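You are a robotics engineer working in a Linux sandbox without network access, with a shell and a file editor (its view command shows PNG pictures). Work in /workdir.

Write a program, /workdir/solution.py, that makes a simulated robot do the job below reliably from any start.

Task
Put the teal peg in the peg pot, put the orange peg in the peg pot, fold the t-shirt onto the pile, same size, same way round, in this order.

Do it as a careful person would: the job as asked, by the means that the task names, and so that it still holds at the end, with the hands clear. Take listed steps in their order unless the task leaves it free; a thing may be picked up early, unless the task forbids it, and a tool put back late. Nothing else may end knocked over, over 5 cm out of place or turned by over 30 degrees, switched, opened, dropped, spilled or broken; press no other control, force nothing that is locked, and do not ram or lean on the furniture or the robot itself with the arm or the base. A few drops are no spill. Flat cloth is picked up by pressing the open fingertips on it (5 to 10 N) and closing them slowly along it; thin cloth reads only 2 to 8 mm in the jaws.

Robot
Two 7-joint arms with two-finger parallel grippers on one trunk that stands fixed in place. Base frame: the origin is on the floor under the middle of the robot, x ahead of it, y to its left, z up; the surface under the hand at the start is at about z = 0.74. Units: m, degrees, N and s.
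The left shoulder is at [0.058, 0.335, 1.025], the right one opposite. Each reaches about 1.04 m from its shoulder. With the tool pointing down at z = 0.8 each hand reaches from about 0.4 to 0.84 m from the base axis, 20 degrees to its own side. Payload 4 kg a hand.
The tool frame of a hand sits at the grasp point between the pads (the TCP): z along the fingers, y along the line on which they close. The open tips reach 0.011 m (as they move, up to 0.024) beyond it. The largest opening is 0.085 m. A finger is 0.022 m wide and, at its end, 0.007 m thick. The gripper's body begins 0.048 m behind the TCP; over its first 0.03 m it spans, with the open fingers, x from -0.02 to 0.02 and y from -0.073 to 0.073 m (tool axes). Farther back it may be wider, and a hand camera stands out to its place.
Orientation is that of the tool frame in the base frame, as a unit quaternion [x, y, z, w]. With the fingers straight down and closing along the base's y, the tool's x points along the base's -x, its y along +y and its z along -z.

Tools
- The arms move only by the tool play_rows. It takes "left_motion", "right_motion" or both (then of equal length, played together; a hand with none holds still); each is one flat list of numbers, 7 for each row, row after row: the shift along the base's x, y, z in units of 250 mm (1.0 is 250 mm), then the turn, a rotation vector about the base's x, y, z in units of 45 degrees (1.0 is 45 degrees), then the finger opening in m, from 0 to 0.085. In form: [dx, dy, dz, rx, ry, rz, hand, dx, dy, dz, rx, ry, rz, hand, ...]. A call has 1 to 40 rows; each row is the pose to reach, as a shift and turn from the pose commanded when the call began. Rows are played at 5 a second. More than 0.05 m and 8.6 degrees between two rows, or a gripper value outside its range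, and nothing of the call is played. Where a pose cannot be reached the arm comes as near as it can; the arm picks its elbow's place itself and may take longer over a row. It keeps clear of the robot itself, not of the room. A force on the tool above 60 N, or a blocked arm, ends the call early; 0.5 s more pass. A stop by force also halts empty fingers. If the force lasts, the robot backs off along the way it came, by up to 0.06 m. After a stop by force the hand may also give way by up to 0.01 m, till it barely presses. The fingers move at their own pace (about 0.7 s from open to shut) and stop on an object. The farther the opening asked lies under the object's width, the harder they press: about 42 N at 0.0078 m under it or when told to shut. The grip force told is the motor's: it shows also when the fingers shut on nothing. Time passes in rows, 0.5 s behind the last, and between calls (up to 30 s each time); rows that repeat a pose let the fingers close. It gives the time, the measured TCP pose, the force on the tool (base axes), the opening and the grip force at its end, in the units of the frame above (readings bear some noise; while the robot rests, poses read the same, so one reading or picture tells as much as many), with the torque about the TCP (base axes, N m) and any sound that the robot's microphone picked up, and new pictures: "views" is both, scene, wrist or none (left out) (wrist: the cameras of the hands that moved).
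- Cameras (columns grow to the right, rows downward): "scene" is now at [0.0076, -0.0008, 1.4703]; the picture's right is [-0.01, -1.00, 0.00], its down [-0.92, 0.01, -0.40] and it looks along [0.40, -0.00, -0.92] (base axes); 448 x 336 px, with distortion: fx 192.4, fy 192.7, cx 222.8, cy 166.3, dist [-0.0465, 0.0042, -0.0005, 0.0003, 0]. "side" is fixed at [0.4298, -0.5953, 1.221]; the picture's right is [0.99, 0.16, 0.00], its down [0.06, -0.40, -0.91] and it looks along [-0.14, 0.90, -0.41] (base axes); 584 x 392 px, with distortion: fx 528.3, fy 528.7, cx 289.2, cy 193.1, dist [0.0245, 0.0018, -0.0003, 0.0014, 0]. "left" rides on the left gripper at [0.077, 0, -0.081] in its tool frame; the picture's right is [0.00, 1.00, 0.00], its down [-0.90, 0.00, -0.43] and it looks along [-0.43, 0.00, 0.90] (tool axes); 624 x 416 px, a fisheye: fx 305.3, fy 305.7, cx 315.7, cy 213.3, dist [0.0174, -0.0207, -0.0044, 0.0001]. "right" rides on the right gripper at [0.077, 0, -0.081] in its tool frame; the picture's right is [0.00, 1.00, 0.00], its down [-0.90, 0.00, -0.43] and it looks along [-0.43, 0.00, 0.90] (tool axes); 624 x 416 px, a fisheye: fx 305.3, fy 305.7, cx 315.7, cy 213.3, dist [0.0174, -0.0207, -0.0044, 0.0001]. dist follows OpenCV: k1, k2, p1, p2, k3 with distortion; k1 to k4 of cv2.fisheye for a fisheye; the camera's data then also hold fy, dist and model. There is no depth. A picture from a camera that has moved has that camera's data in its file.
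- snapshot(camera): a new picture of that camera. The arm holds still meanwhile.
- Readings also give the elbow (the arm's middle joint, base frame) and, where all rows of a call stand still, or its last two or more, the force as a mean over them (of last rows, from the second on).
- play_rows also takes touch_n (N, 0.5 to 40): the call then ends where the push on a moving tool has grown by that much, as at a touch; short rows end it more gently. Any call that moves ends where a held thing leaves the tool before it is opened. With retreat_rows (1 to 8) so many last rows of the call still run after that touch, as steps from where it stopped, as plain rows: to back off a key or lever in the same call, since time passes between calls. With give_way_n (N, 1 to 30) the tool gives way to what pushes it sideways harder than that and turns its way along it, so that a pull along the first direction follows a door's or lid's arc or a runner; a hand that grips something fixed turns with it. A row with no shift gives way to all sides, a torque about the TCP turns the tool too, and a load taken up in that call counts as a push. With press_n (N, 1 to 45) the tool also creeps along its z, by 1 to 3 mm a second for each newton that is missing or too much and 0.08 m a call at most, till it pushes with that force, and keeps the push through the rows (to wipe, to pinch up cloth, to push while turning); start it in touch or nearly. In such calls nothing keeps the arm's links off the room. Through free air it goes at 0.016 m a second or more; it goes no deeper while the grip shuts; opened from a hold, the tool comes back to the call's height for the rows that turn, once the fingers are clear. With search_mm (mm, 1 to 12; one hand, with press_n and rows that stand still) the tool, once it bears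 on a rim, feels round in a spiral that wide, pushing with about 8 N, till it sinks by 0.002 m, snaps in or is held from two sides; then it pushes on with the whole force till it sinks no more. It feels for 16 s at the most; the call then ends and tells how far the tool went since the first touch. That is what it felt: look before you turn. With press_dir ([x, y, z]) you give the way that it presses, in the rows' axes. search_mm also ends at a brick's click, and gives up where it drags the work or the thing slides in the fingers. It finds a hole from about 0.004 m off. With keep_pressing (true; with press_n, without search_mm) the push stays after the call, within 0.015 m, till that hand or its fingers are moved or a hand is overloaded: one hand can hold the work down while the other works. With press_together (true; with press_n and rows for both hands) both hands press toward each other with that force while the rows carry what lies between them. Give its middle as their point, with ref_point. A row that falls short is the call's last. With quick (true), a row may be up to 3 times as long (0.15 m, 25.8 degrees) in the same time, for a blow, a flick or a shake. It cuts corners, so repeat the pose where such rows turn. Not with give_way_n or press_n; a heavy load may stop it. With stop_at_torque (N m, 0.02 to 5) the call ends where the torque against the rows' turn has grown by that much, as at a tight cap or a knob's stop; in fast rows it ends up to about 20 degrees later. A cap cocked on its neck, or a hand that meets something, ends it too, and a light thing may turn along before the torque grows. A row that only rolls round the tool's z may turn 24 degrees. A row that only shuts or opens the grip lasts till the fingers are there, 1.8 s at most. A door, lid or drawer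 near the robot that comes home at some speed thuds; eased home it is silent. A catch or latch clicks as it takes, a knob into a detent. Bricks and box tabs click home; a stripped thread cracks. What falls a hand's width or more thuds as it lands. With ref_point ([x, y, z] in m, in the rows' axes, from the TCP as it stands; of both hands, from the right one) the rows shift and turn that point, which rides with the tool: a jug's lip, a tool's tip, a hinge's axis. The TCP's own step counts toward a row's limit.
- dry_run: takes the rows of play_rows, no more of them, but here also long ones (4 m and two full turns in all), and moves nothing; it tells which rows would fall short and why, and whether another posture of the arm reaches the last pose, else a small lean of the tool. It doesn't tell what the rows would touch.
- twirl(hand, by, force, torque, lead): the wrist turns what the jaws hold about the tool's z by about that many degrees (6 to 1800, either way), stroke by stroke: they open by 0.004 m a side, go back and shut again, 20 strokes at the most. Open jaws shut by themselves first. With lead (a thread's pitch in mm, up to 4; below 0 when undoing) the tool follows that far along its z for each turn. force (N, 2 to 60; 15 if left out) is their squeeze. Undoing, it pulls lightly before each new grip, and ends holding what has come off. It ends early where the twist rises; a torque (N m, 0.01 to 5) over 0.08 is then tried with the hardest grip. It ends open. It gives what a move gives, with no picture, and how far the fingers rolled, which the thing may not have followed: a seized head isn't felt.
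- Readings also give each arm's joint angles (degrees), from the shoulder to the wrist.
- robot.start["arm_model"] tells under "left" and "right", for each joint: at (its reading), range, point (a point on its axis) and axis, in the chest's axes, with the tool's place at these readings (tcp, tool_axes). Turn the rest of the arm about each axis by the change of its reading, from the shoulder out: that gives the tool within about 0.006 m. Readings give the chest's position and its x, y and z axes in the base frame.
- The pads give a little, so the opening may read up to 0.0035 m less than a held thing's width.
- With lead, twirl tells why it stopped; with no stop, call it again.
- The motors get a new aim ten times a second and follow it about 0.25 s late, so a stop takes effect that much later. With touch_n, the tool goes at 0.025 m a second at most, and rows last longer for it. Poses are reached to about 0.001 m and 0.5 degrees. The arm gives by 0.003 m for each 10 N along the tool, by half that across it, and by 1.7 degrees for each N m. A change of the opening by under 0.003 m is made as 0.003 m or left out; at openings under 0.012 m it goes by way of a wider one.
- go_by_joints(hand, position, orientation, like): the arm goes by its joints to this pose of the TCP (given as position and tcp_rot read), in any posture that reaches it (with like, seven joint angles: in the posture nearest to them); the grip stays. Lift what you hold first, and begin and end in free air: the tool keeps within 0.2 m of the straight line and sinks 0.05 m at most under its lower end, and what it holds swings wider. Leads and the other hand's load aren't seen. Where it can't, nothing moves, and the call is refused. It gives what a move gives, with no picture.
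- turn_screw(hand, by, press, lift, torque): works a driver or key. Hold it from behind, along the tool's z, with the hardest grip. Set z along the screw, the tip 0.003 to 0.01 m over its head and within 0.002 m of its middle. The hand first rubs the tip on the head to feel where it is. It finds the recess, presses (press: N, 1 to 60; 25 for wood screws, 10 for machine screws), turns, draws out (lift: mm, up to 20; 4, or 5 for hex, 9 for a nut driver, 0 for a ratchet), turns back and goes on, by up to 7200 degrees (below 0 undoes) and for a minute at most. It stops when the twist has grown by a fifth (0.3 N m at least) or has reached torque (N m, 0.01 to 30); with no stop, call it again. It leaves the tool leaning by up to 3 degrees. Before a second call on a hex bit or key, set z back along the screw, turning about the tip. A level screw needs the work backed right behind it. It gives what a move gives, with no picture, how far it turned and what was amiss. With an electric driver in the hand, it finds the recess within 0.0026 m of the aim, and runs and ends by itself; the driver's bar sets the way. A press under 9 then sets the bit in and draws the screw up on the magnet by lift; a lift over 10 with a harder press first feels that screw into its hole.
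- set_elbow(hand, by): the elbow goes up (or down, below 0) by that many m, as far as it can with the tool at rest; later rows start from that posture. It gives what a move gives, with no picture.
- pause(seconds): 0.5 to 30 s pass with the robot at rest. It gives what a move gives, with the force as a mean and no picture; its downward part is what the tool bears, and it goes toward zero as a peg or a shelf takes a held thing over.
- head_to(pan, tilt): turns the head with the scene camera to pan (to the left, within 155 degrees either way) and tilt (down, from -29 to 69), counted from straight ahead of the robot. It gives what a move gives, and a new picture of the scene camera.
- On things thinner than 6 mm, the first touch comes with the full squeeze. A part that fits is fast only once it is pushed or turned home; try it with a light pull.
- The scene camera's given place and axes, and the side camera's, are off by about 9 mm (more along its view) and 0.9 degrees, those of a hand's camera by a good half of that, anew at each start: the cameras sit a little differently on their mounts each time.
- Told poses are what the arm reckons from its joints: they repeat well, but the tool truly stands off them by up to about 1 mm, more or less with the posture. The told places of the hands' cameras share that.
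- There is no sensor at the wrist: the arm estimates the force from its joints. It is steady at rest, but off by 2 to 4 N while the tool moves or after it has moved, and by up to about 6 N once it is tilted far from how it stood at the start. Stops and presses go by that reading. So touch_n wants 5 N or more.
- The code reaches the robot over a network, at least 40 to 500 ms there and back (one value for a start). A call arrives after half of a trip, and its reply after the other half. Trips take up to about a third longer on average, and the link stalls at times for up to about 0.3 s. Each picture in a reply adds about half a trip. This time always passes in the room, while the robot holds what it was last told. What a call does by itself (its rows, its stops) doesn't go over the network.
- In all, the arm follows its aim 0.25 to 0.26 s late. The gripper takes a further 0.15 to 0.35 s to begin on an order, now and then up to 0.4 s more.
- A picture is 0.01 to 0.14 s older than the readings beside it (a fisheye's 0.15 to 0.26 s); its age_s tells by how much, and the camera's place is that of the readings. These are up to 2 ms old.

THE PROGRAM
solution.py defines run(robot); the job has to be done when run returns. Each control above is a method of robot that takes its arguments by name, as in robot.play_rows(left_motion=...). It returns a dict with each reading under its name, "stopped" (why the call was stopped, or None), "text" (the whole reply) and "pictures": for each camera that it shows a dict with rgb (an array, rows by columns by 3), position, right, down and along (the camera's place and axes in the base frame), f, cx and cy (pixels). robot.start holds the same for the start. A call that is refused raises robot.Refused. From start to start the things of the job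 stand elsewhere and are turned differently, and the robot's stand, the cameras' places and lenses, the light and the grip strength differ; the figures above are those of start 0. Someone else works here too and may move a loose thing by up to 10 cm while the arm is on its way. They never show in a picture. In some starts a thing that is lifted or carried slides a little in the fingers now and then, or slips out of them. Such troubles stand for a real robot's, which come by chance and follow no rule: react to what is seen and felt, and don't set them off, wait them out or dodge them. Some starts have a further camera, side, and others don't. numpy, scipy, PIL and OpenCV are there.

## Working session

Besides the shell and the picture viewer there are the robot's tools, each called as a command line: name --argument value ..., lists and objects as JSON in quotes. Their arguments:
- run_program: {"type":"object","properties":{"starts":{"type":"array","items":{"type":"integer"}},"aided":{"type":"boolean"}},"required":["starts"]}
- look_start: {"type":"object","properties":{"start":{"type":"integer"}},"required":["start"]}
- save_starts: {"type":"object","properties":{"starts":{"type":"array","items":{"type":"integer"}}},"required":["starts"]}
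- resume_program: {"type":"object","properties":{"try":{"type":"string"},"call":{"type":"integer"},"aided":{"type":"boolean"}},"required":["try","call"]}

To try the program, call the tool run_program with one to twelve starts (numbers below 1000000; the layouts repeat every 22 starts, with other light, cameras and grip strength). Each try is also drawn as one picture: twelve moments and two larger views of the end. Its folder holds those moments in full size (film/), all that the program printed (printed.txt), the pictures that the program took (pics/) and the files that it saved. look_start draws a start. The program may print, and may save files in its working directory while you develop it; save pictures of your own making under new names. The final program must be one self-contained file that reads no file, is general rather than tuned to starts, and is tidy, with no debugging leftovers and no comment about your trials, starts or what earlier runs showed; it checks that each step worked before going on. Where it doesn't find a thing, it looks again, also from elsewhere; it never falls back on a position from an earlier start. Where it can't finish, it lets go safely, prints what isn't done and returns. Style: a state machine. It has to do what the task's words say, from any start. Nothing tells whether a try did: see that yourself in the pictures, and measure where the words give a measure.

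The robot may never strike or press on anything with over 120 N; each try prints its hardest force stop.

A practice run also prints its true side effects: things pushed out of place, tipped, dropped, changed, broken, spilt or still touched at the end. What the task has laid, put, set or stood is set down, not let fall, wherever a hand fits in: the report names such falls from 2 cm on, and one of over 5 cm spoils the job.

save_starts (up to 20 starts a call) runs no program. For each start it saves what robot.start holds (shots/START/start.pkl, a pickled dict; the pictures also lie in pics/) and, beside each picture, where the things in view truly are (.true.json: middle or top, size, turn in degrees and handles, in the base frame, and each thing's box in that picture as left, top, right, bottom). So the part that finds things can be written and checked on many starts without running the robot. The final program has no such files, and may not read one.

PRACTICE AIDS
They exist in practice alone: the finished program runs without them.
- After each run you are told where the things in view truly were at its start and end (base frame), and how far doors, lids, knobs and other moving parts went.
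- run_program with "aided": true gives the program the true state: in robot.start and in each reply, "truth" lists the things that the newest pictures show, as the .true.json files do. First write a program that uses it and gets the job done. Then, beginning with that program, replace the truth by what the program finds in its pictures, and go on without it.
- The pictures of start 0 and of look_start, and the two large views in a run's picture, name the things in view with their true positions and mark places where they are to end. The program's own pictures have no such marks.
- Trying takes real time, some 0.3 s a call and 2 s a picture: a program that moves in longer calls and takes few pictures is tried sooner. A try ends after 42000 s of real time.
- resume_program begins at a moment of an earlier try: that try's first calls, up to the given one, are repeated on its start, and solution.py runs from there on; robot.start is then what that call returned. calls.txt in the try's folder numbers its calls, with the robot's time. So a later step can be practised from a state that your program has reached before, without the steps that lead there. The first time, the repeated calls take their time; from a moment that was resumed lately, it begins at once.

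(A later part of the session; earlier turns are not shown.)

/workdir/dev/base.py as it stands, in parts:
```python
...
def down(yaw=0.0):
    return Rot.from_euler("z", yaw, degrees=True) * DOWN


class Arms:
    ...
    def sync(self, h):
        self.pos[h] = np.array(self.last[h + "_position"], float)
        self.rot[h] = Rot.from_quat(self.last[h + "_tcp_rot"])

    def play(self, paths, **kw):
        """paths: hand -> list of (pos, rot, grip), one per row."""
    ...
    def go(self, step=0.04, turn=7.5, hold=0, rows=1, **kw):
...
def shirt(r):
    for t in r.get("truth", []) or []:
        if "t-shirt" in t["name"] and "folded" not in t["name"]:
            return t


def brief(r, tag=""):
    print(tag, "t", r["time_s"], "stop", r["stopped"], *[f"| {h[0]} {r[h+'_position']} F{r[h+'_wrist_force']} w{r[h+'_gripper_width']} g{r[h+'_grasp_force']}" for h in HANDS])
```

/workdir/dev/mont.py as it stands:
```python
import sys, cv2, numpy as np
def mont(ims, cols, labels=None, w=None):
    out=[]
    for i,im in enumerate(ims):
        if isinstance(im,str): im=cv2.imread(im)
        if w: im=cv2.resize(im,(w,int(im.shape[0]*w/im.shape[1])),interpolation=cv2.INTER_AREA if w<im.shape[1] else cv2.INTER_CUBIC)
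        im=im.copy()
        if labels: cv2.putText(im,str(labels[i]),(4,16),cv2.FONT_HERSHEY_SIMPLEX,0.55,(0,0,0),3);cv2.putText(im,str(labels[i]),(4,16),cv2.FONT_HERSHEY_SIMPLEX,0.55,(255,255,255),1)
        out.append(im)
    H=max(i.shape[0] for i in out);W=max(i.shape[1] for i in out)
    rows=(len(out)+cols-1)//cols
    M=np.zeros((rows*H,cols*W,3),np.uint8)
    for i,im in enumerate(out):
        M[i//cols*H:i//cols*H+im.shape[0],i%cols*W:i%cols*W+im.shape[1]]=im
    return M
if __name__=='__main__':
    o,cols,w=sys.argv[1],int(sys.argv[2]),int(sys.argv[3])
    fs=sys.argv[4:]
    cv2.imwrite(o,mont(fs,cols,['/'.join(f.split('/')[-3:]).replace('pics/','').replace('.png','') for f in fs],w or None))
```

View /workdir/runs/004_start2/film.png

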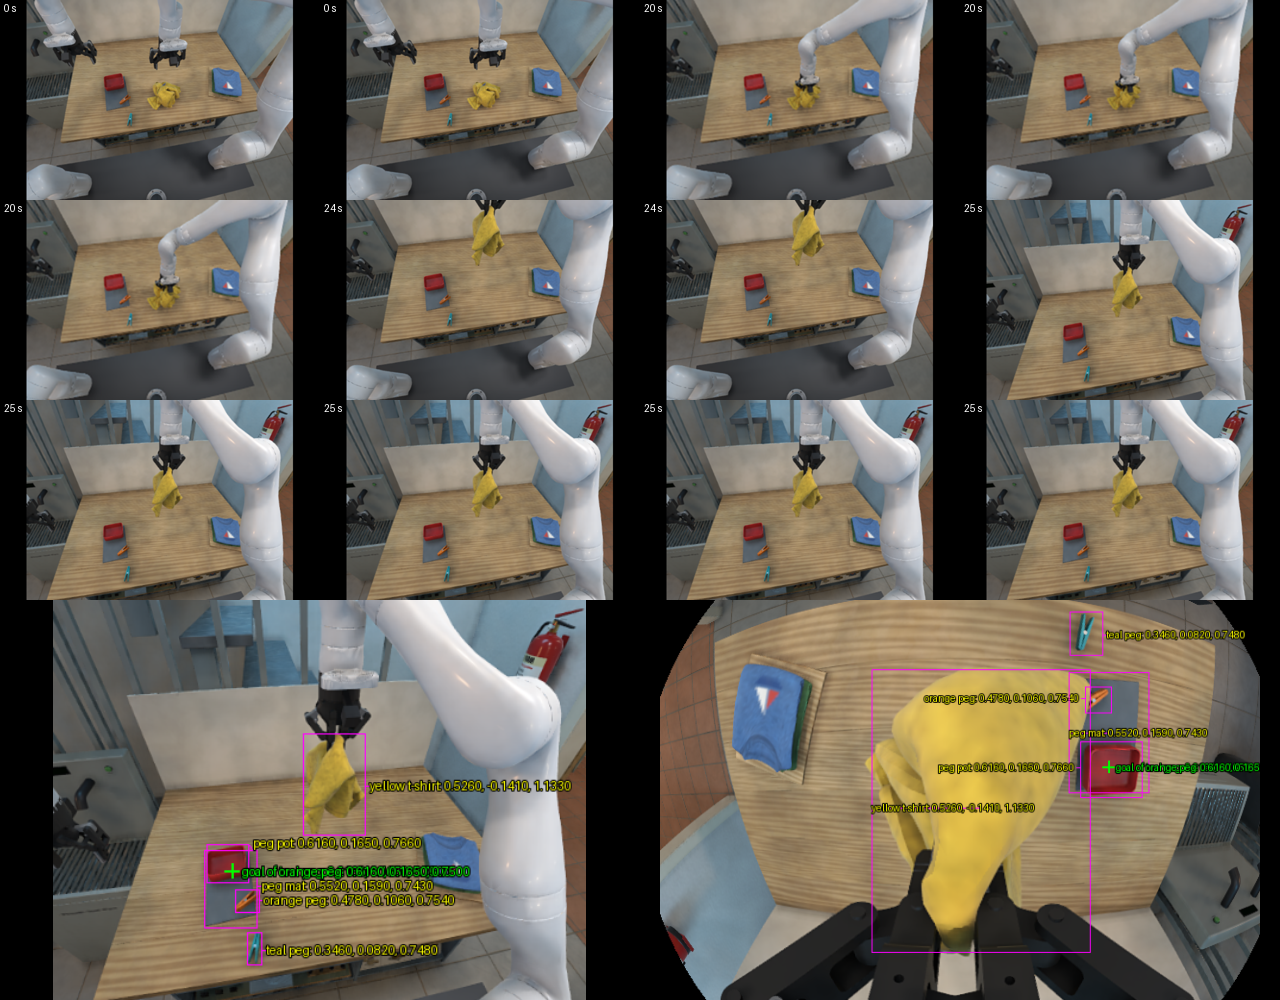

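View /workdir/tmp/m1.png

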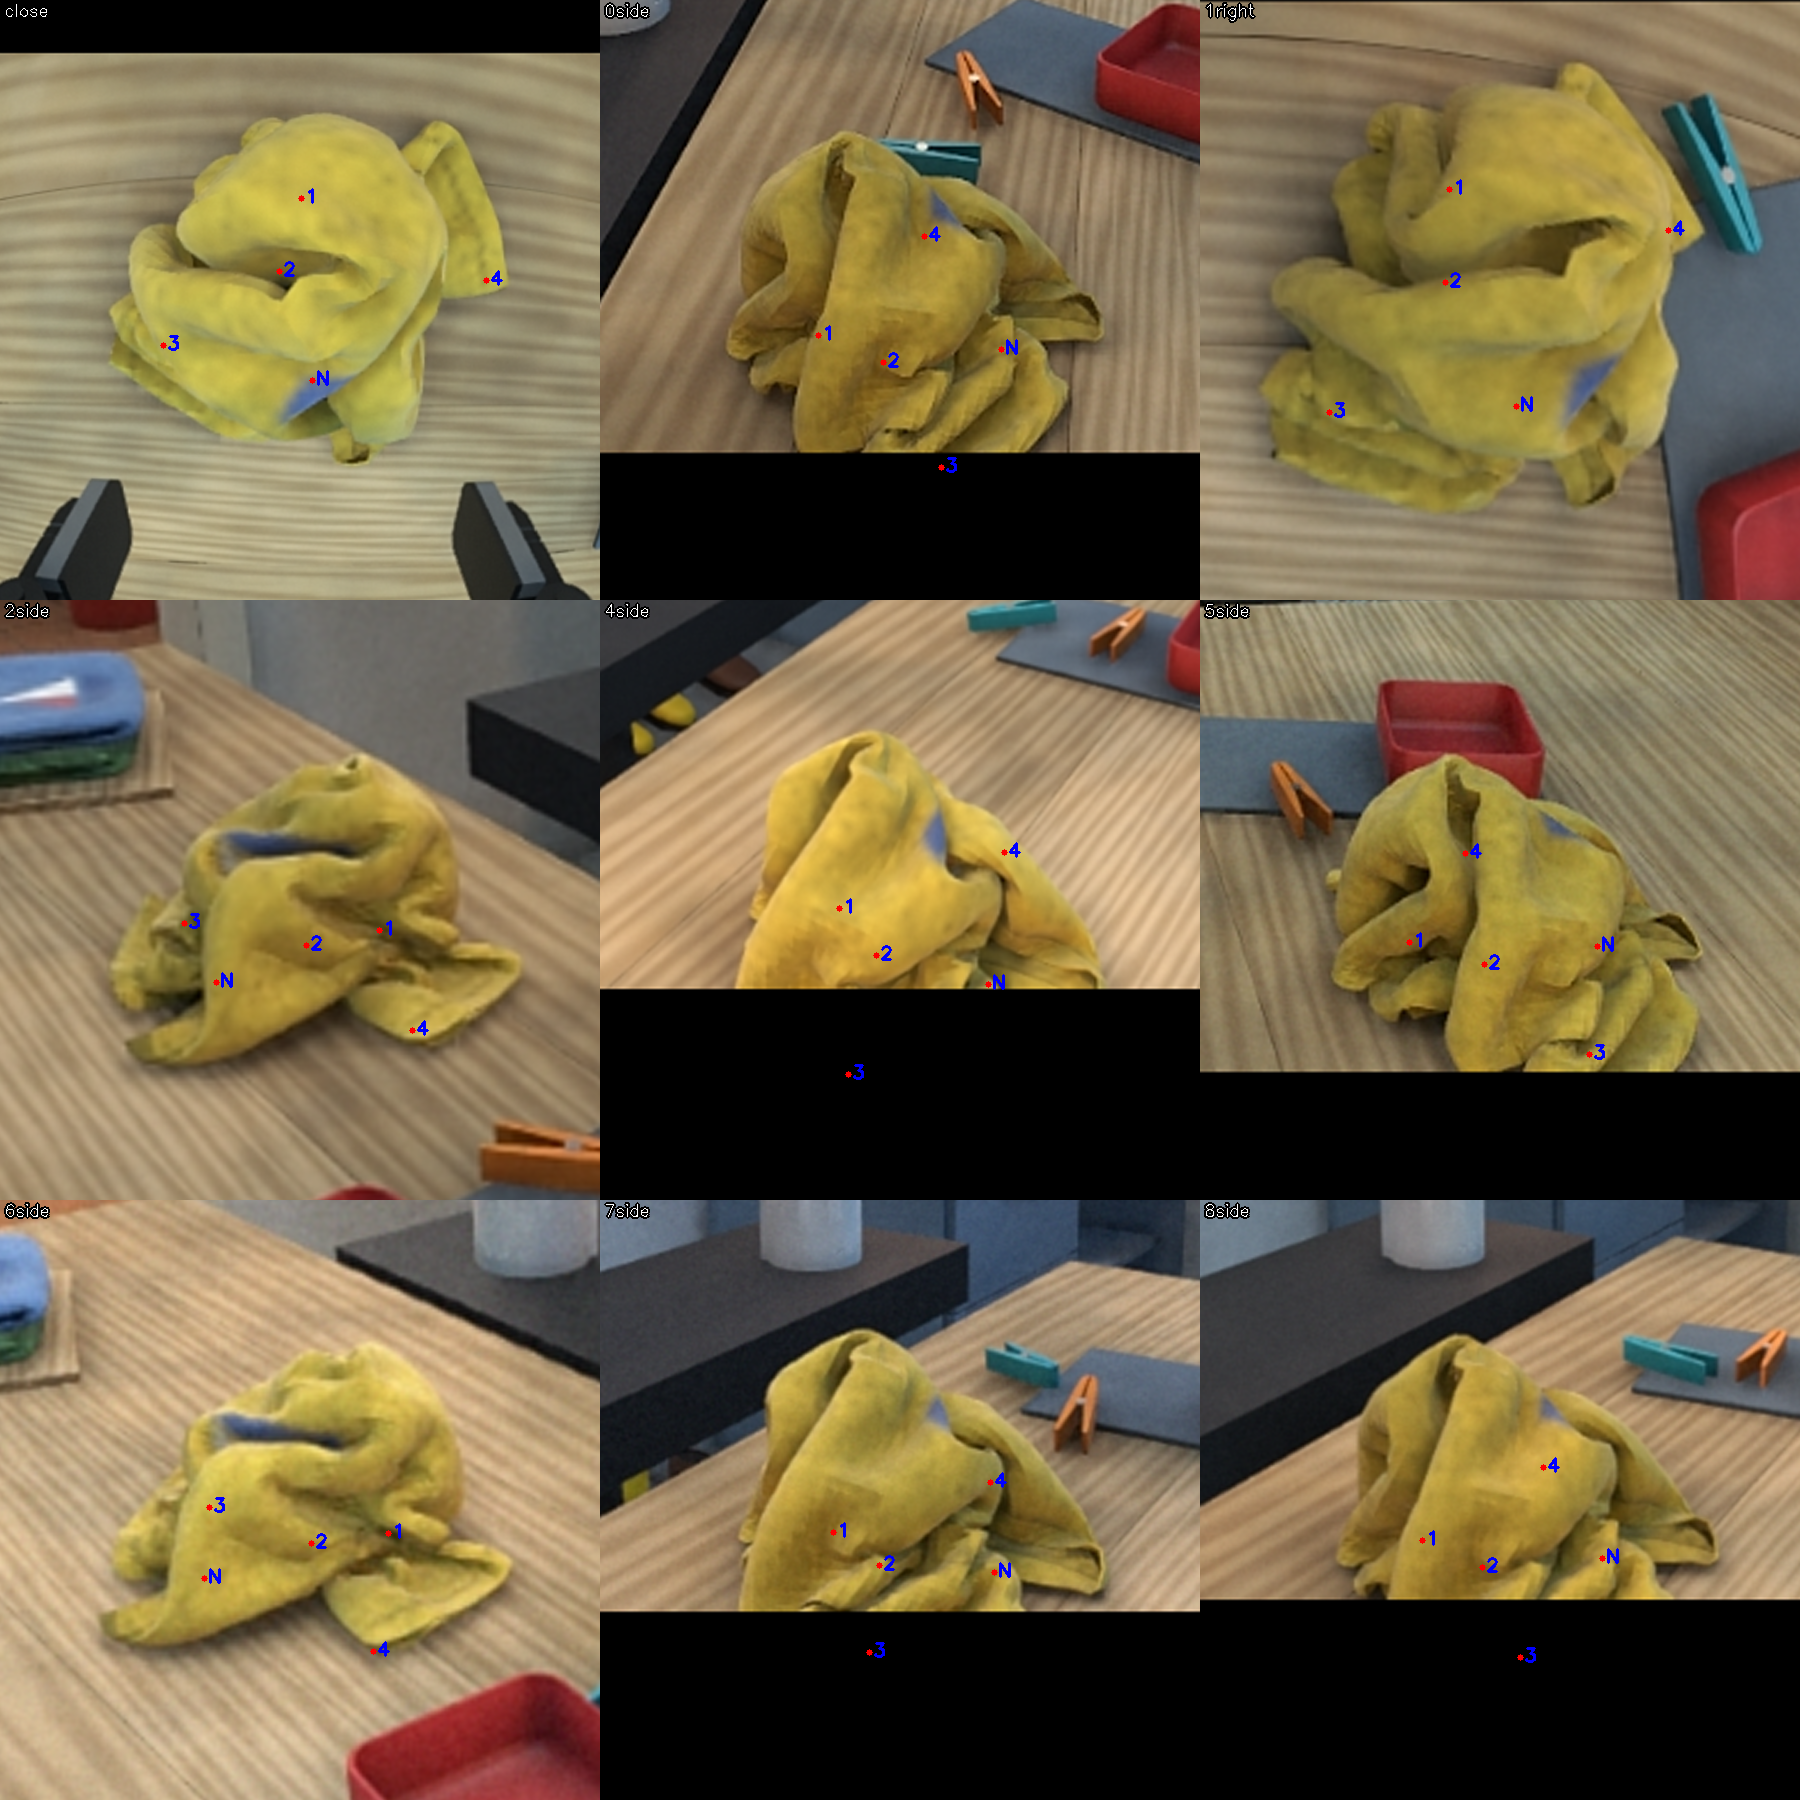

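```bash
cd /workdir; cat > dev/v2.py <<'E'
import sys,json,pickle;sys.path.insert(0,'dev')
from base import *
from mont import mont
from v1 import load
def ortho(p,c,a,R=0.16,res=0.0005,z=0.745,grid=0.05):
    n=int(2*R/res);g=(np.arange(n)-n/2+.5)*res
    X,Y=np.meshgrid(-g,-g,indexing='ij')
    P=np.stack([c[0]+X*np.cos(a)-Y*np.sin(a),c[1]+X*np.sin(a)+Y*np.cos(a),np.full_like(X,z)],-1)
    uv=project(p,P).astype(np.float32)
    im=cv2.remap(p['bgr'],uv[...,0],uv[...,1],cv2.INTER_CUBIC)
    if grid:
      for k in np.arange(-10,11)*grid:
        for l in np.arange(-10,11)*grid:
            cv2.drawMarker(im,(int(n/2-k/res),int(n/2-l/res)),(0,0,255) if k==0 and l==0 else (255,0,0),0,7)
    return im
def heap(s):
    t=[t for t in json.load(open(f'shots/{s}/pics/000_scene.true.json'))['things'] if 'yellow' in t['name']][0]
    c=np.array(t['centre']);d=np.array(t['own_corners'][3])-t['own_corners'][2]
    return c,np.arctan2(d[1],d[0])-np.radians(95.8)
if __name__=='__main__':
    ims=[];L=[]
    for s,c in [(0,'right'),(0,'left'),(1,'right'),(3,'right'),(5,'right'),(14,'right')]:
        ims.append(ortho(load(f'shots/{s}/pics/000_{c}.png'),*heap(s)));L.append(f'{s}{c}')
    cv2.imwrite('tmp/m1.png',mont(ims,3,L))
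E
python3 dev/v2.py
```

```text
(no output)
```

View /workdir/tmp/m1.png

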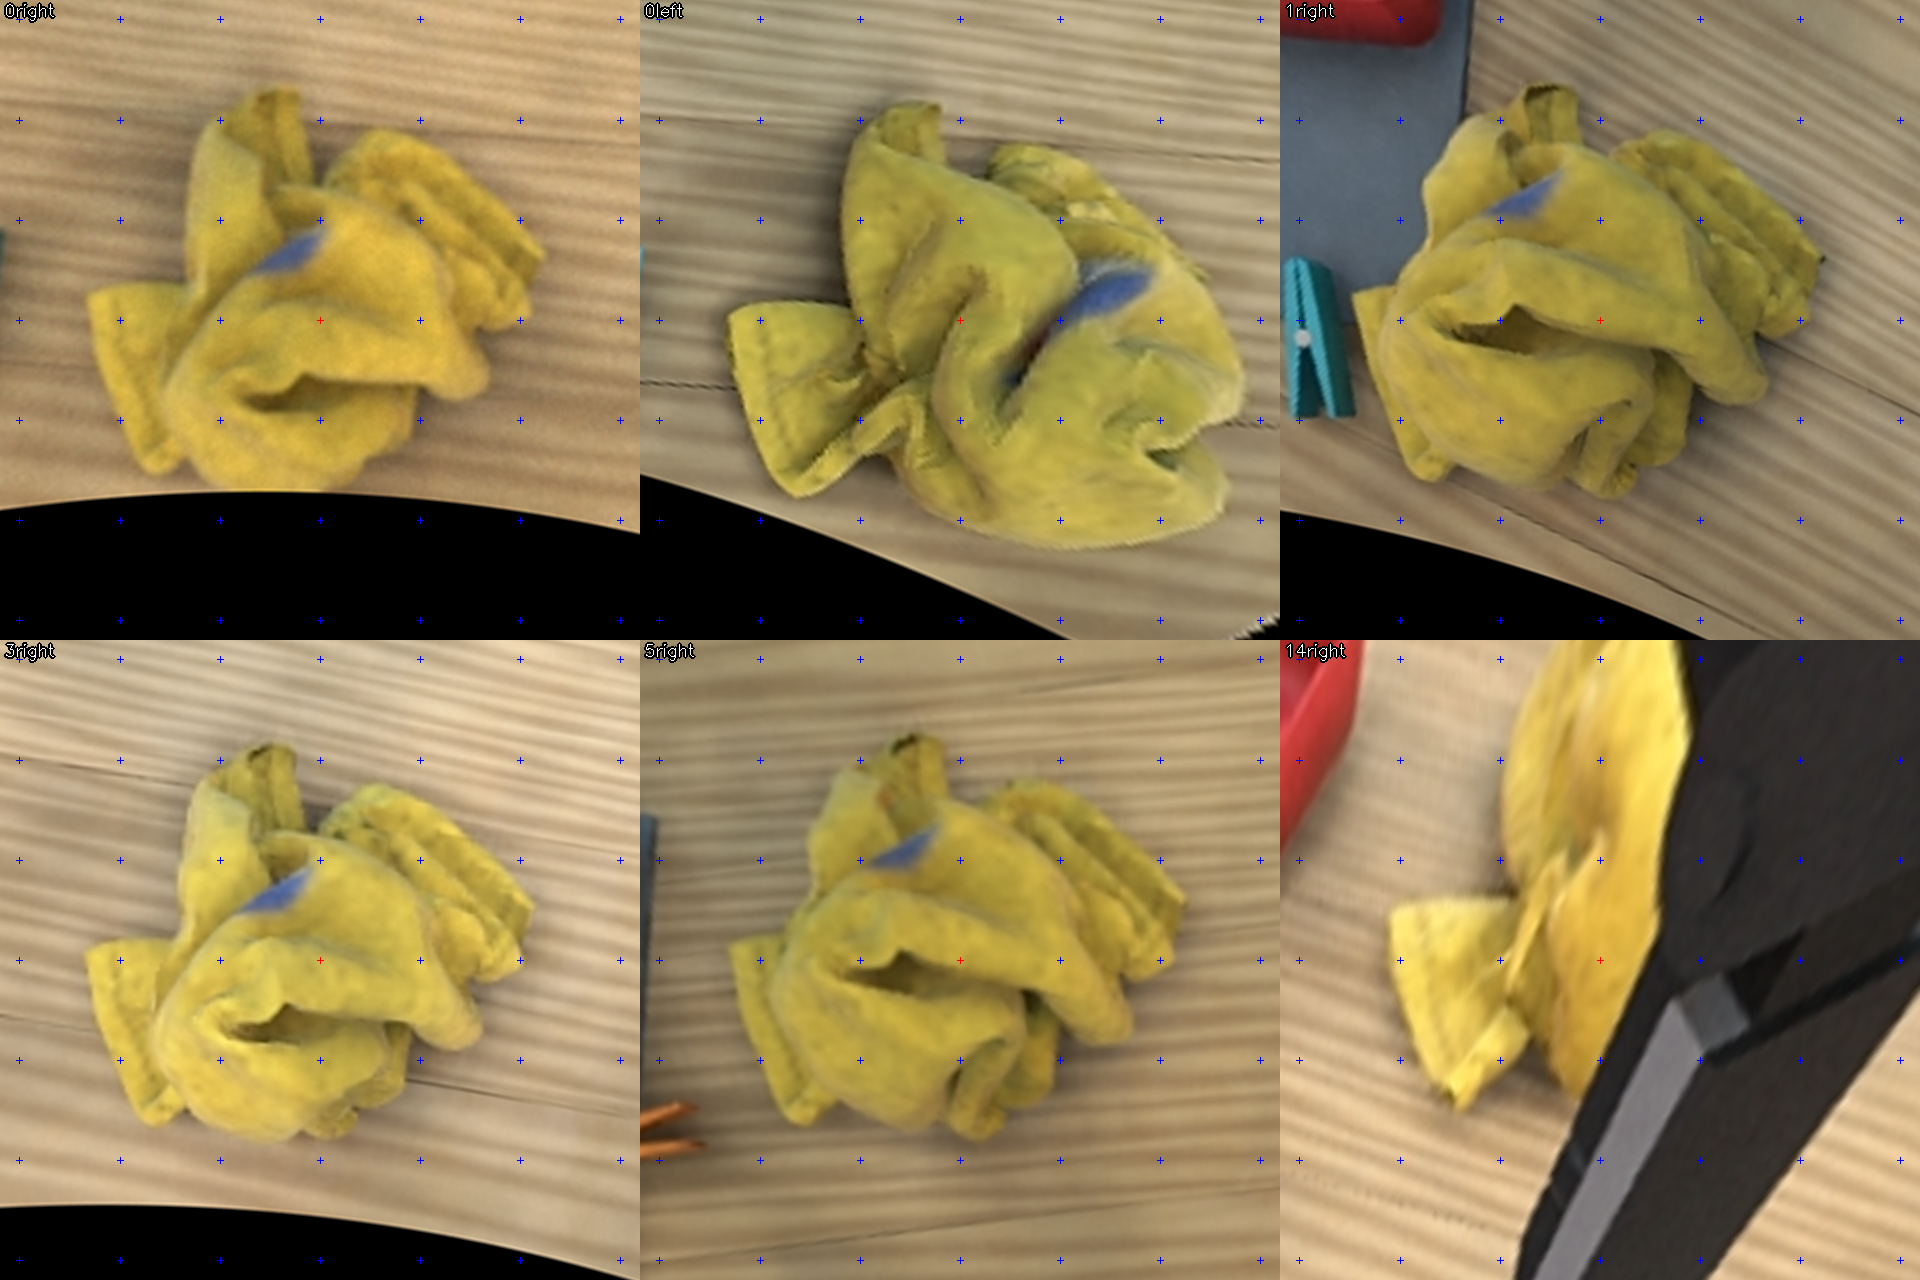

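```bash
cd /workdir; cat >> dev/base.py <<'E'


def start_no():
    import os, re
    return int(re.search(r"start(\d+)", os.getcwd()).group(1))


def heap_frame(s):
    c = np.array(s['centre']); d = np.array(s['own_corners'][3]) - s['own_corners'][2]
    a = np.degrees(np.arctan2(d[1], d[0])) - 95.8
    R = Rot.from_euler('z', a, degrees=True)
    return (lambda x, y, z: np.array([c[0], c[1], 0]) + R.apply([x, y, z])), a


def tip(w):
    return 0.011 + math.sqrt(0.0575**2 - (w / 2 - 0.0055)**2) - 0.044


T0 = time.time()
def note(r, tag):
    s = shirt(r)
    brief(r, f"[{time.strftime('%H:%M:%S')} +{time.time()-T0:.0f}] {tag}")
    for l in r['text'].split('\n'):
        if 'reach' in l or 'sound' in l or 'short' in l: print('     !', l)
    if s: print('      own', s['own_corners'], 'neck', s['neck'], 'open', s['lies_open'], 'top', s['top_z'])
    import sys; sys.stdout.flush()
E
cat > dev/e2.py <<'E'
def run(robot):
    A = Arms(robot)
    n = start_no()
    F, a = heap_frame(shirt(robot.start))
    note(robot.start, 'start')
    V = {2: ((-0.008, 0.095, 20), (0.038, -0.092, 45), 0.04),
         4: ((-0.03, 0.088, 20), (0.058, -0.068, 45), 0.05),
         6: ((-0.008, 0.095, 20), (0.022, -0.092, 0), 0.05),
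         7: ((-0.03, 0.088, 20), (0.07, -0.05, 45), 0.04)}[n]
    (lx, ly, la), (rx, ry, ra), w = V
    z = 0.74 + tip(w) + 0.0005
    pl, pr = F(lx, ly, z), F(rx, ry, z)
    yl, yr = a + la - 90, a + ra + 90
    up = np.array([0, 0, 0.2])
    r = robot.go_by_joints(hand='left', position=list(pl + up + [0, 0.12, 0.03]), orientation=list(down(yl).as_quat())); A.last = r; A.sync('left'); note(r, 'gbj l'); print(r['left_joint angles'])
    r = robot.go_by_joints(hand='right', position=list(pr + up + [0, -0.03, 0.03]), orientation=list(down(yr).as_quat())); A.last = r; A.sync('right'); note(r, 'gbj r'); print(r['right_joint angles'])
    r = A.go(left=(pl + up * .7, down(yl), w), right=(pr + up * .7, down(yr), w), views='wrist'); note(r, 'above')
    r = A.go(left=(pl,), right=(pr,), step=0.03); note(r, 'down')
    P = {}
    for h, p in (('left', pl), ('right', pr)):
        P[h] = [(p + [0, 0, 0.0003 * (k + 1)], A.rot[h], w * (3 - k) / 4) for k in range(4)]
        P[h] += [(p + [0, 0, 0.0012 + 0.0003 * k], A.rot[h], 0.0) for k in range(1, 4)]
    r = A.play(P); note(r, 'shut')
    mid = np.array([0.52, (pl[1] + pr[1]) / 2, 1.15])
    r = A.go(left=(mid + [0, 0.17, 0], down(-90)), right=(mid + [0, -0.17, 0], down(90)), views='both'); note(r, 'lift')
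    r = A.go(left=(mid + [0, 0.21, 0.04],), right=(mid + [0, -0.21, 0.04],), step=0.02, views='both'); note(r, 'spread')
    if 'side' in robot.start['pictures']: note(robot.snapshot(camera='side'), 'side')
E
cat dev/base.py dev/e2.py > solution.py
```

```text
(no output)
```

run_program --starts '[2,4,6,7]' --aided true

```text
start 2: the program crashed; ended at 40 s after 8 calls; force stops 0; side effects: washing tee is still touched; picture: runs/005_start2/film.png
truly, at the start (base frame, m): teal peg middle [0.346, 0.082, 0.748], turned 167.0 degrees; peg pot top [0.616, 0.165, 0.75], turned -85.0 degrees; orange peg middle [0.478, 0.106, 0.754], turned -52.0 degrees; yellow t-shirt middle [0.473, -0.146, 0.775], its own corners (two of the hem, then the upper outer ends) [[0.427, -0.145, 0.743], [0.466, -0.157, 0.741], [0.507, -0.224, 0.741], [0.468, -0.042, 0.741]], the middle of its top edge [0.527, -0.139, 0.746], 20% lying open; peg mat middle [0.552, 0.159, 0.743], turned -85.0 degrees; peg pot middle [0.616, 0.165, 0.766], turned -85.0 degrees
truly, at the end (base frame, m): teal peg middle [0.346, 0.082, 0.748], turned 167.0 degrees; peg pot top [0.616, 0.165, 0.75], turned -85.0 degrees; orange peg middle [0.478, 0.106, 0.754], turned -52.0 degrees; yellow t-shirt middle [0.517, -0.146, 1.061], its own corners (two of the hem, then the upper outer ends) [[0.517, -0.013, 0.856], [0.511, -0.295, 0.877], [0.52, -0.336, 1.175], [0.521, 0.066, 1.164]], the middle of its top edge [0.557, -0.141, 1.059], 18% lying open
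2.3, -31.9]
[02:10:28 +71] above t 24.9 stop None | l [0.4551, -0.0533, 0.9025] F[0.2, 0.7, 0.4] w0.0405 g0.1 | r [0.5201, -0.233, 0.9034] F[0.2, 0.2, 1.4] w0.0397 g0.0
      own [[0.427, -0.145, 0.743], [0.466, -0.157, 0.741], [0.507, -0.224, 0.741], [0.468, -0.042, 0.741]] neck [0.527, -0.139, 0.746] open 0.2 top 0.858
[02:10:50 +92] down t 26.9 stop None | l [0.4548, -0.0541, 0.7647] F[-1.0, -0.7, 6.8] w0.0373 g1.2 | r [0.5209, -0.2334, 0.7649] F[-0.4, 1.2, 4.4] w0.04 g0.8
      own [[0.427, -0.145, 0.743], [0.466, -0.157, 0.741], [0.509, -0.223, 0.741], [0.464, -0.044, 0.741]] neck [0.527, -0.139, 0.746] open 0.2 top 0.858
[02:18:04 +527] shut t 35.5 stop None | l [0.455, -0.0535, 0.7663] F[-0.5, 0.0, 7.2] w0.0041 g37.6 | r [0.5209, -0.233, 0.7666] F[-0.6, 1.4, 4.9] w0.0035 g37.9
      own [[0.427, -0.145, 0.743], [0.466, -0.157, 0.741], [0.509, -0.223, 0.751], [0.456, -0.055, 0.741]] neck [0.528, -0.14, 0.746] open 0.19 top 0.856
[02:20:30 +672] lift t 38.3 stop None | l [0.5203, 0.0273, 1.1494] F[1.0, 0.1, 0.6] w0.0041 g38.1 | r [0.5196, -0.3131, 1.1509] F[1.0, 0.5, -0.1] w0.0032 g37.4
      own [[0.528, -0.009, 0.803], [0.492, -0.295, 0.835], [0.52, -0.297, 1.135], [0.521, 0.026, 1.124]] neck [0.576, -0.144, 0.987] open 0.21 top 1.143
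[02:21:24 +727] spread t 39.7 stop None | l [0.5199, 0.0667, 1.1893] F[-0.1, 0.2, -1.0] w0.0041 g38.0 | r [0.5198, -0.3528, 1.1909] F[-2.5, -0.2, 0.2] w0.0032 g37.5
      own [[0.517, -0.015, 0.856], [0.506, -0.297, 0.878], [0.52, -0.336, 1.175], [0.521, 0.065, 1.164]] neck [0.555, -0.141, 1.058] open 0.18 top 1.183
Traceback (most recent call last):
  File "solution.py", line 149, in run
    if 'side' in robot.start['pictures']: note(robot.snapshot(camera='side'), 'side')
                                          ~~~~^^^^^^^^^^^^^^^^^^^^^^^^^^^^^^^^^^^^^^^
  File "solution.py", line 118, in note
    brief(r, f"[{time.strftime('%H:%M:%S')} +{time.time()-T0:.0f}] {tag}")
    ~~~~~^^^^^^^^^^^^^^^^^^^^^^^^^^^^^^^^^^^^^^^^^^^^^^^^^^^^^^^^^^^^^^^^^
  File "solution.py", line 76, in brief
    print(tag, "t", r["time_s"], "stop", r["stopped"], *[f"| {h[0]} {r[h+'_position']} F{r[h+'_wrist_force']} w{r[h+'_gripper_width']} g{r[h+'_grasp_force']}" for h in HANDS])
                    ~^^^^^^^^^^
KeyError: 'time_s'

start 4: the program crashed; ended at 0 s after 1 calls; force stops 0; side effects: none; picture: runs/005_start4/film.png
truly, at the start (base frame, m): teal peg middle [0.415, 0.171, 0.753], turned 37.0 degrees; peg pot top [0.614, 0.183, 0.75], turned -89.0 degrees; orange peg middle [0.512, 0.181, 0.754], turned -95.0 degrees; yellow t-shirt middle [0.531, -0.216, 0.775], its own corners (two of the hem, then the upper outer ends) [[0.485, -0.207, 0.743], [0.522, -0.226, 0.741], [0.552, -0.299, 0.741], [0.543, -0.112, 0.741]], the middle of its top edge [0.586, -0.219, 0.746], 20% lying open; peg mat middle [0.549, 0.182, 0.743], turned -89.0 degrees; peg pot middle [0.614, 0.183, 0.766], turned -89.0 degrees
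truly, at the end (base frame, m): teal peg middle [0.415, 0.171, 0.753], turned 37.0 degrees; peg pot top [0.614, 0.183, 0.75], turned -89.0 degrees; orange peg middle [0.512, 0.181, 0.754], turned -95.0 degrees; yellow t-shirt middle [0.531, -0.216, 0.775], its own corners (two of the hem, then the upper outer ends) [[0.485, -0.207, 0.743], [0.522, -0.226, 0.741], [0.552, -0.299, 0.741], [0.543, -0.112, 0.741]], the middle of its top edge [0.586, -0.219, 0.746], 20% lying open; peg mat middle [0.549, 0.182, 0.743], turned -89.0 degrees; peg pot middle [0.614, 0.183, 0.766], turned -89.0 degrees
[02:09:18 +0] start t 0.0 stop None | l [0.4948, 0.2234, 1.0227] F[0.0, 0.0, 0.0] w0.0853 g0.1 | r [0.447, -0.1111, 1.0343] F[0.0, 0.0, 0.0] w0.0853 g0.0
      own [[0.485, -0.207, 0.743], [0.522, -0.226, 0.741], [0.552, -0.299, 0.741], [0.543, -0.112, 0.741]] neck [0.586, -0.219, 0.746] open 0.2 top 0.858
Traceback (most recent call last):
  File "solution.py", line 137, in run
    r = robot.go_by_joints(hand='left', position=list(pl + up + [0, 0.12, 0.03]), orientation=list(down(yl).as_quat())); A.last = r; A.sync('left'); note(r, 'gbj l'); print(r['left_joint angles'])
Refused: it found no way there; nothing moved

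start 6: the program crashed; ended at 44 s after 8 calls; force stops 0; side effects: washing tee is still touched; picture: runs/005_start6/film.png
truly, at the start (base frame, m): teal peg middle [0.403, 0.175, 0.754], turned 16.0 degrees; peg pot top [0.51, 0.222, 0.75], turned -96.0 degrees; orange peg middle [0.261, 0.206, 0.748], turned 77.0 degrees; yellow t-shirt middle [0.442, -0.054, 0.775], its own corners (two of the hem, then the upper outer ends) [[0.398, -0.04, 0.743], [0.433, -0.063, 0.741], [0.454, -0.138, 0.741], [0.466, 0.048, 0.741]], the middle of its top edge [0.497, -0.062, 0.746], 21% lying open; peg pot middle [0.51, 0.222, 0.766], turned -96.0 degrees; peg mat middle [0.445, 0.228, 0.743], turned -96.0 degrees
truly, at the end (base frame, m): teal peg middle [0.403, 0.175, 0.754], turned 16.0 degrees; peg pot top [0.51, 0.222, 0.75], turned -96.0 degrees; orange peg middle [0.261, 0.206, 0.748], turned 77.0 degrees; yellow t-shirt middle [0.52, -0.084, 1.099], its own corners (two of the hem, then the upper outer ends) [[0.514, 0.013, 0.9], [0.506, -0.256, 0.957], [0.521, -0.257, 1.165], [0.521, 0.159, 1.165]], the middle of its top edge [0.541, -0.054, 1.055], 16% lying open; peg pot middle [0.51, 0.222, 0.766], turned -96.0 degrees
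, 71.8, -96.1]
[02:10:42 +85] above t 28.0 stop None | l [0.4499, 0.0403, 0.9005] F[0.3, -0.4, 0.4] w0.0504 g0.1 | r [0.448, -0.1488, 0.9013] F[0.3, 0.1, -0.3] w0.0504 g0.1
      own [[0.398, -0.04, 0.743], [0.433, -0.063, 0.741], [0.454, -0.138, 0.741], [0.466, 0.048, 0.741]] neck [0.497, -0.062, 0.746] open 0.21 top 0.858
[02:10:57 +100] down t 29.9 stop None | l [0.4502, 0.0409, 0.7621] F[0.6, -0.6, 3.1] w0.0504 g1.1 | r [0.4488, -0.1484, 0.7628] F[-0.8, -0.2, 4.9] w0.0504 g1.6
      own [[0.398, -0.04, 0.743], [0.433, -0.063, 0.741], [0.455, -0.138, 0.741], [0.466, 0.048, 0.741]] neck [0.497, -0.063, 0.746] open 0.21 top 0.857
[02:19:20 +603] shut t 38.5 stop None | l [0.4501, 0.04, 0.7655] F[-0.8, -1.5, 6.0] w0.0052 g6.2 | r [0.4491, -0.1477, 0.7658] F[-1.2, 0.2, 7.5] w0.0068 g11.0
      own [[0.398, -0.04, 0.743], [0.433, -0.063, 0.741], [0.453, -0.141, 0.741], [0.452, 0.043, 0.741]] neck [0.497, -0.063, 0.746] open 0.18 top 0.855
[02:21:57 +760] lift t 41.6 stop None | l [0.52, 0.1165, 1.1503] F[-0.1, -0.4, -0.1] w0.0052 g5.7 | r [0.5198, -0.224, 1.1498] F[-1.1, 0.1, -1.4] w0.0068 g10.3
      own [[0.516, -0.009, 0.826], [0.549, -0.193, 0.924], [0.521, -0.218, 1.125], [0.522, 0.119, 1.126]] neck [0.548, -0.061, 0.992] open 0.17 top 1.156
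[02:23:05 +828] spread t 43.3 stop None | l [0.5197, 0.1553, 1.1897] F[-0.5, -2.9, -0.3] w0.0052 g5.6 | r [0.5199, -0.263, 1.1894] F[-0.9, 2.2, -1.7] w0.0064 g10.3
      own [[0.522, 0.012, 0.9], [0.495, -0.256, 0.958], [0.521, -0.257, 1.165], [0.521, 0.158, 1.165]] neck [0.536, -0.054, 1.055] open 0.15 top 1.193
Traceback (most recent call last):
  File "solution.py", line 149, in run
    if 'side' in robot.start['pictures']: note(robot.snapshot(camera='side'), 'side')
                                          ~~~~^^^^^^^^^^^^^^^^^^^^^^^^^^^^^^^^^^^^^^^
  File "solution.py", line 118, in note
    brief(r, f"[{time.strftime('%H:%M:%S')} +{time.time()-T0:.0f}] {tag}")
    ~~~~~^^^^^^^^^^^^^^^^^^^^^^^^^^^^^^^^^^^^^^^^^^^^^^^^^^^^^^^^^^^^^^^^^
  File "solution.py", line 76, in brief
    print(tag, "t", r["time_s"], "stop", r["stopped"], *[f"| {h[0]} {r[h+'_position']} F{r[h+'_wrist_force']} w{r[h+'_gripper_width']} g{r[h+'_grasp_force']}" for h in HANDS])
                    ~^^^^^^^^^^
KeyError: 'time_s'

start 7: the program crashed; ended at 39 s after 8 calls; force stops 0; side effects: washing tee is still touched; picture: runs/005_start7/film.png
truly, at the start (base frame, m): teal peg middle [0.393, 0.145, 0.752], turned 154.0 degrees; peg pot top [0.599, 0.167, 0.75], turned -86.0 degrees; orange peg middle [0.467, 0.083, 0.754], turned -76.0 degrees; yellow t-shirt middle [0.451, -0.126, 0.775], its own corners (two of the hem, then the upper outer ends) [[0.405, -0.124, 0.743], [0.445, -0.137, 0.741], [0.485, -0.205, 0.741], [0.449, -0.022, 0.741]], the middle of its top edge [0.506, -0.121, 0.746], 20% lying open; peg mat middle [0.534, 0.163, 0.743], turned -86.0 degrees; peg pot middle [0.599, 0.167, 0.766], turned -86.0 degrees
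truly, at the end (base frame, m): teal peg middle [0.393, 0.145, 0.752], turned 154.0 degrees; peg pot top [0.599, 0.167, 0.75], turned -86.0 degrees; orange peg middle [0.467, 0.083, 0.754], turned -76.0 degrees; yellow t-shirt middle [0.518, -0.123, 1.084], its own corners (two of the hem, then the upper outer ends) [[0.52, 0.022, 0.891], [0.491, -0.229, 0.885], [0.532, -0.31, 1.12], [0.531, 0.109, 1.142]], the middle of its top edge [0.546, -0.142, 1.1], 16% lying open; peg pot middle [0.599, 0.167, 0.766], turned -86.0 degrees
.1, -16.1, 73.7, -41.1]
[02:10:32 +73] above t 26.1 stop None | l [0.413, -0.0413, 0.9022] F[0.3, -0.2, 0.8] w0.0403 g0.0 | r [0.5243, -0.1692, 0.9032] F[0.7, -0.8, 1.0] w0.04 g0.0
      own [[0.405, -0.124, 0.743], [0.445, -0.137, 0.741], [0.485, -0.205, 0.741], [0.449, -0.022, 0.741]] neck [0.506, -0.121, 0.746] open 0.2 top 0.858
[02:10:47 +89] down t 28.3 stop None | l [0.414, -0.0415, 0.765] F[0.2, -0.4, 4.8] w0.0403 g0.8 | r [0.5255, -0.1691, 0.7662] F[-0.5, -0.9, 4.2] w0.0403 g0.7
      own [[0.405, -0.124, 0.743], [0.445, -0.137, 0.741], [0.487, -0.204, 0.741], [0.449, -0.022, 0.741]] neck [0.507, -0.121, 0.746] open 0.21 top 0.856
[02:15:06 +347] shut t 32.2 stop None | l [0.4138, -0.0419, 0.7667] F[-1.7, 0.0, 6.3] w0.0038 g30.1 | r [0.526, -0.1691, 0.7675] F[0.0, 0.3, 5.7] w0.0045 g44.7
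      own [[0.405, -0.124, 0.743], [0.445, -0.137, 0.741], [0.497, -0.193, 0.741], [0.432, -0.029, 0.741]] neck [0.507, -0.121, 0.746] open 0.19 top 0.855
[02:18:23 +544] lift t 36.0 stop None | l [0.5205, 0.064, 1.1493] F[0.5, -0.1, 1.2] w0.0038 g29.9 | r [0.5191, -0.275, 1.1501] F[-0.4, 0.9, 0.0] w0.0038 g44.6
      own [[0.526, 0.011, 0.825], [0.479, -0.251, 0.84], [0.536, -0.279, 1.082], [0.53, 0.075, 1.102]] neck [0.536, -0.148, 1.026] open 0.14 top 1.15
[02:19:52 +634] spread t 37.7 stop None | l [0.5191, 0.1012, 1.19] F[0.7, -6.3, 0.9] w0.0038 g29.6 | r [0.5194, -0.3124, 1.1902] F[-0.4, 6.4, 0.0] w0.0038 g44.8
      own [[0.522, 0.022, 0.892], [0.49, -0.228, 0.885], [0.532, -0.31, 1.12], [0.53, 0.109, 1.142]] neck [0.546, -0.142, 1.1] open 0.16 top 1.187
Traceback (most recent call last):
  File "solution.py", line 149, in run
    if 'side' in robot.start['pictures']: note(robot.snapshot(camera='side'), 'side')
                                          ~~~~^^^^^^^^^^^^^^^^^^^^^^^^^^^^^^^^^^^^^^^
  File "solution.py", line 118, in note
    brief(r, f"[{time.strftime('%H:%M:%S')} +{time.time()-T0:.0f}] {tag}")
    ~~~~~^^^^^^^^^^^^^^^^^^^^^^^^^^^^^^^^^^^^^^^^^^^^^^^^^^^^^^^^^^^^^^^^^
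  File "solution.py", line 76, in brief
    print(tag, "t", r["time_s"], "stop", r["stopped"], *[f"| {h[0]} {r[h+'_position']} F{r[h+'_wrist_force']} w{r[h+'_gripper_width']} g{r[h+'_grasp_force']}" for h in HANDS])
                    ~^^^^^^^^^^
KeyError: 'time_s'
```

```bash
cd /workdir; ls runs/005_start2/pics; for s in 2 6 7; do cat runs/005_start$s/calls.txt; head -12 runs/005_start$s/printed.txt | grep -v own; done; python3 dev/mont.py tmp/m1.png 4 480 $(for s in 2 6 7; do d=runs/005_start$s/pics; ls $d/*scene.png | tail -1;  ls $d/*side.png | tail -1; ls $d/*left.png | tail -1; ls $d/*right.png | tail -1; done)
```

```text
000_left.json
000_left.png
000_right.json
000_right.png
000_scene.json
000_scene.png
000_side.json
000_side.png
005_left.json
005_left.png
005_right.json
005_right.png
009_left.json
009_left.png
009_right.json
009_right.png
009_scene.json
009_scene.png
010_left.json
010_left.png
010_right.json
010_right.png
010_scene.json
010_scene.png
011_side.json
011_side.png
1 14.1 s go_by_joints
2 23.4 s go_by_joints
3 24.9 s play_rows
4 26.9 s play_rows
5 35.5 s play_rows
6 38.3 s play_rows
7 39.7 s play_rows
8 39.8 s snapshot
[02:09:18 +0] start t 0.0 stop None | l [0.4952, 0.2241, 1.0647] F[0.0, 0.0, 0.0] w0.0853 g0.1 | r [0.4413, -0.1303, 1.0417] F[0.0, 0.0, 0.0] w0.0853 g0.0
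[02:09:54 +36] gbj l t 14.1 stop None | l [0.4543, 0.0679, 0.9935] F[1.0, -2.1, 0.8] w0.0853 g0.1 | r [0.4413, -0.1303, 1.0417] F[-0.4, 0.5, 1.1] w0.0853 g0.1
[67.1, 31.6, 55.0, 85.8, -26.2, 76.2, -126.3]
[02:10:20 +62] gbj r t 23.4 stop None | l [0.4543, 0.0678, 0.9933] F[-0.2, -0.1, 1.7] w0.0853 g0.0 | r [0.5212, -0.2632, 0.9927] F[-0.4, -0.1, 0.8] w0.0853 g0.2
[31.8, 26.3, 36.3, 86.8, -16.1, 72.3, -31.9]
[02:10:28 +71] above t 24.9 stop None | l [0.4551, -0.0533, 0.9025] F[0.2, 0.7, 0.4] w0.0405 g0.1 | r [0.5201, -0.233, 0.9034] F[0.2, 0.2, 1.4] w0.0397 g0.0
1 13.8 s go_by_joints
2 26.3 s go_by_joints
3 28.0 s play_rows
4 29.9 s play_rows
5 38.5 s play_rows
6 41.6 s play_rows
7 43.3 s play_rows
8 43.8 s snapshot
[02:09:17 +0] start t 0.0 stop None | l [0.4494, 0.3071, 1.1129] F[0.0, 0.0, 0.0] w0.0852 g0.1 | r [0.3736, -0.0419, 1.0689] F[0.0, 0.0, 0.0] w0.0852 g0.1
[02:09:52 +35] gbj l t 13.8 stop None | l [0.4496, 0.1613, 0.9921] F[1.3, -1.0, -1.0] w0.0852 g0.0 | r [0.3736, -0.0418, 1.0689] F[0.1, -0.9, -1.8] w0.0852 g0.1
[61.8, 24.5, 55.5, 95.7, -21.1, 70.9, -102.1]
[02:10:32 +75] gbj r t 26.3 stop None | l [0.4497, 0.1613, 0.992] F[2.0, -0.5, -0.7] w0.0852 g0.0 | r [0.4485, -0.1785, 0.9918] F[-0.2, 0.2, -0.7] w0.0852 g0.1
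[62.9, 25.3, 60.9, 96.9, -23.4, 71.8, -96.1]
[02:10:42 +85] above t 28.0 stop None | l [0.4499, 0.0403, 0.9005] F[0.3, -0.4, 0.4] w0.0504 g0.1 | r [0.448, -0.1488, 0.9013] F[0.3, 0.1, -0.3] w0.0504 g0.1
1 14.3 s go_by_joints
2 24.5 s go_by_joints
3 26.1 s play_rows
4 28.3 s play_rows
5 32.2 s play_rows
6 36.0 s play_rows
7 37.7 s play_rows
8 38.3 s snapshot
[02:09:18 +0] start t 0.0 stop None | l [0.4181, 0.1899, 1.1003] F[0.0, 0.0, 0.0] w0.0851 g0.0 | r [0.4144, -0.1992, 1.1152] F[0.0, 0.0, 0.0] w0.0851 g0.0
[02:09:57 +38] gbj l t 14.3 stop None | l [0.4125, 0.0787, 0.9931] F[-0.6, -0.9, 0.4] w0.0851 g0.0 | r [0.4144, -0.1992, 1.1152] F[-0.1, 0.0, -0.1] w0.0851 g0.1
[73.5, 26.4, 56.9, 93.7, -23.0, 72.7, -127.7]
[02:10:23 +64] gbj r t 24.5 stop None | l [0.4128, 0.0787, 0.9931] F[-0.4, -1.4, 0.4] w0.0851 g0.0 | r [0.5258, -0.1991, 0.993] F[-0.6, -0.2, 0.6] w0.0851 g0.1
[37.0, 28.3, 34.2, 83.1, -16.1, 73.7, -41.1]
[02:10:32 +73] above t 26.1 stop None | l [0.413, -0.0413, 0.9022] F[0.3, -0.2, 0.8] w0.0403 g0.0 | r [0.5243, -0.1692, 0.9032] F[0.7, -0.8, 1.0] w0.04 g0.0
```

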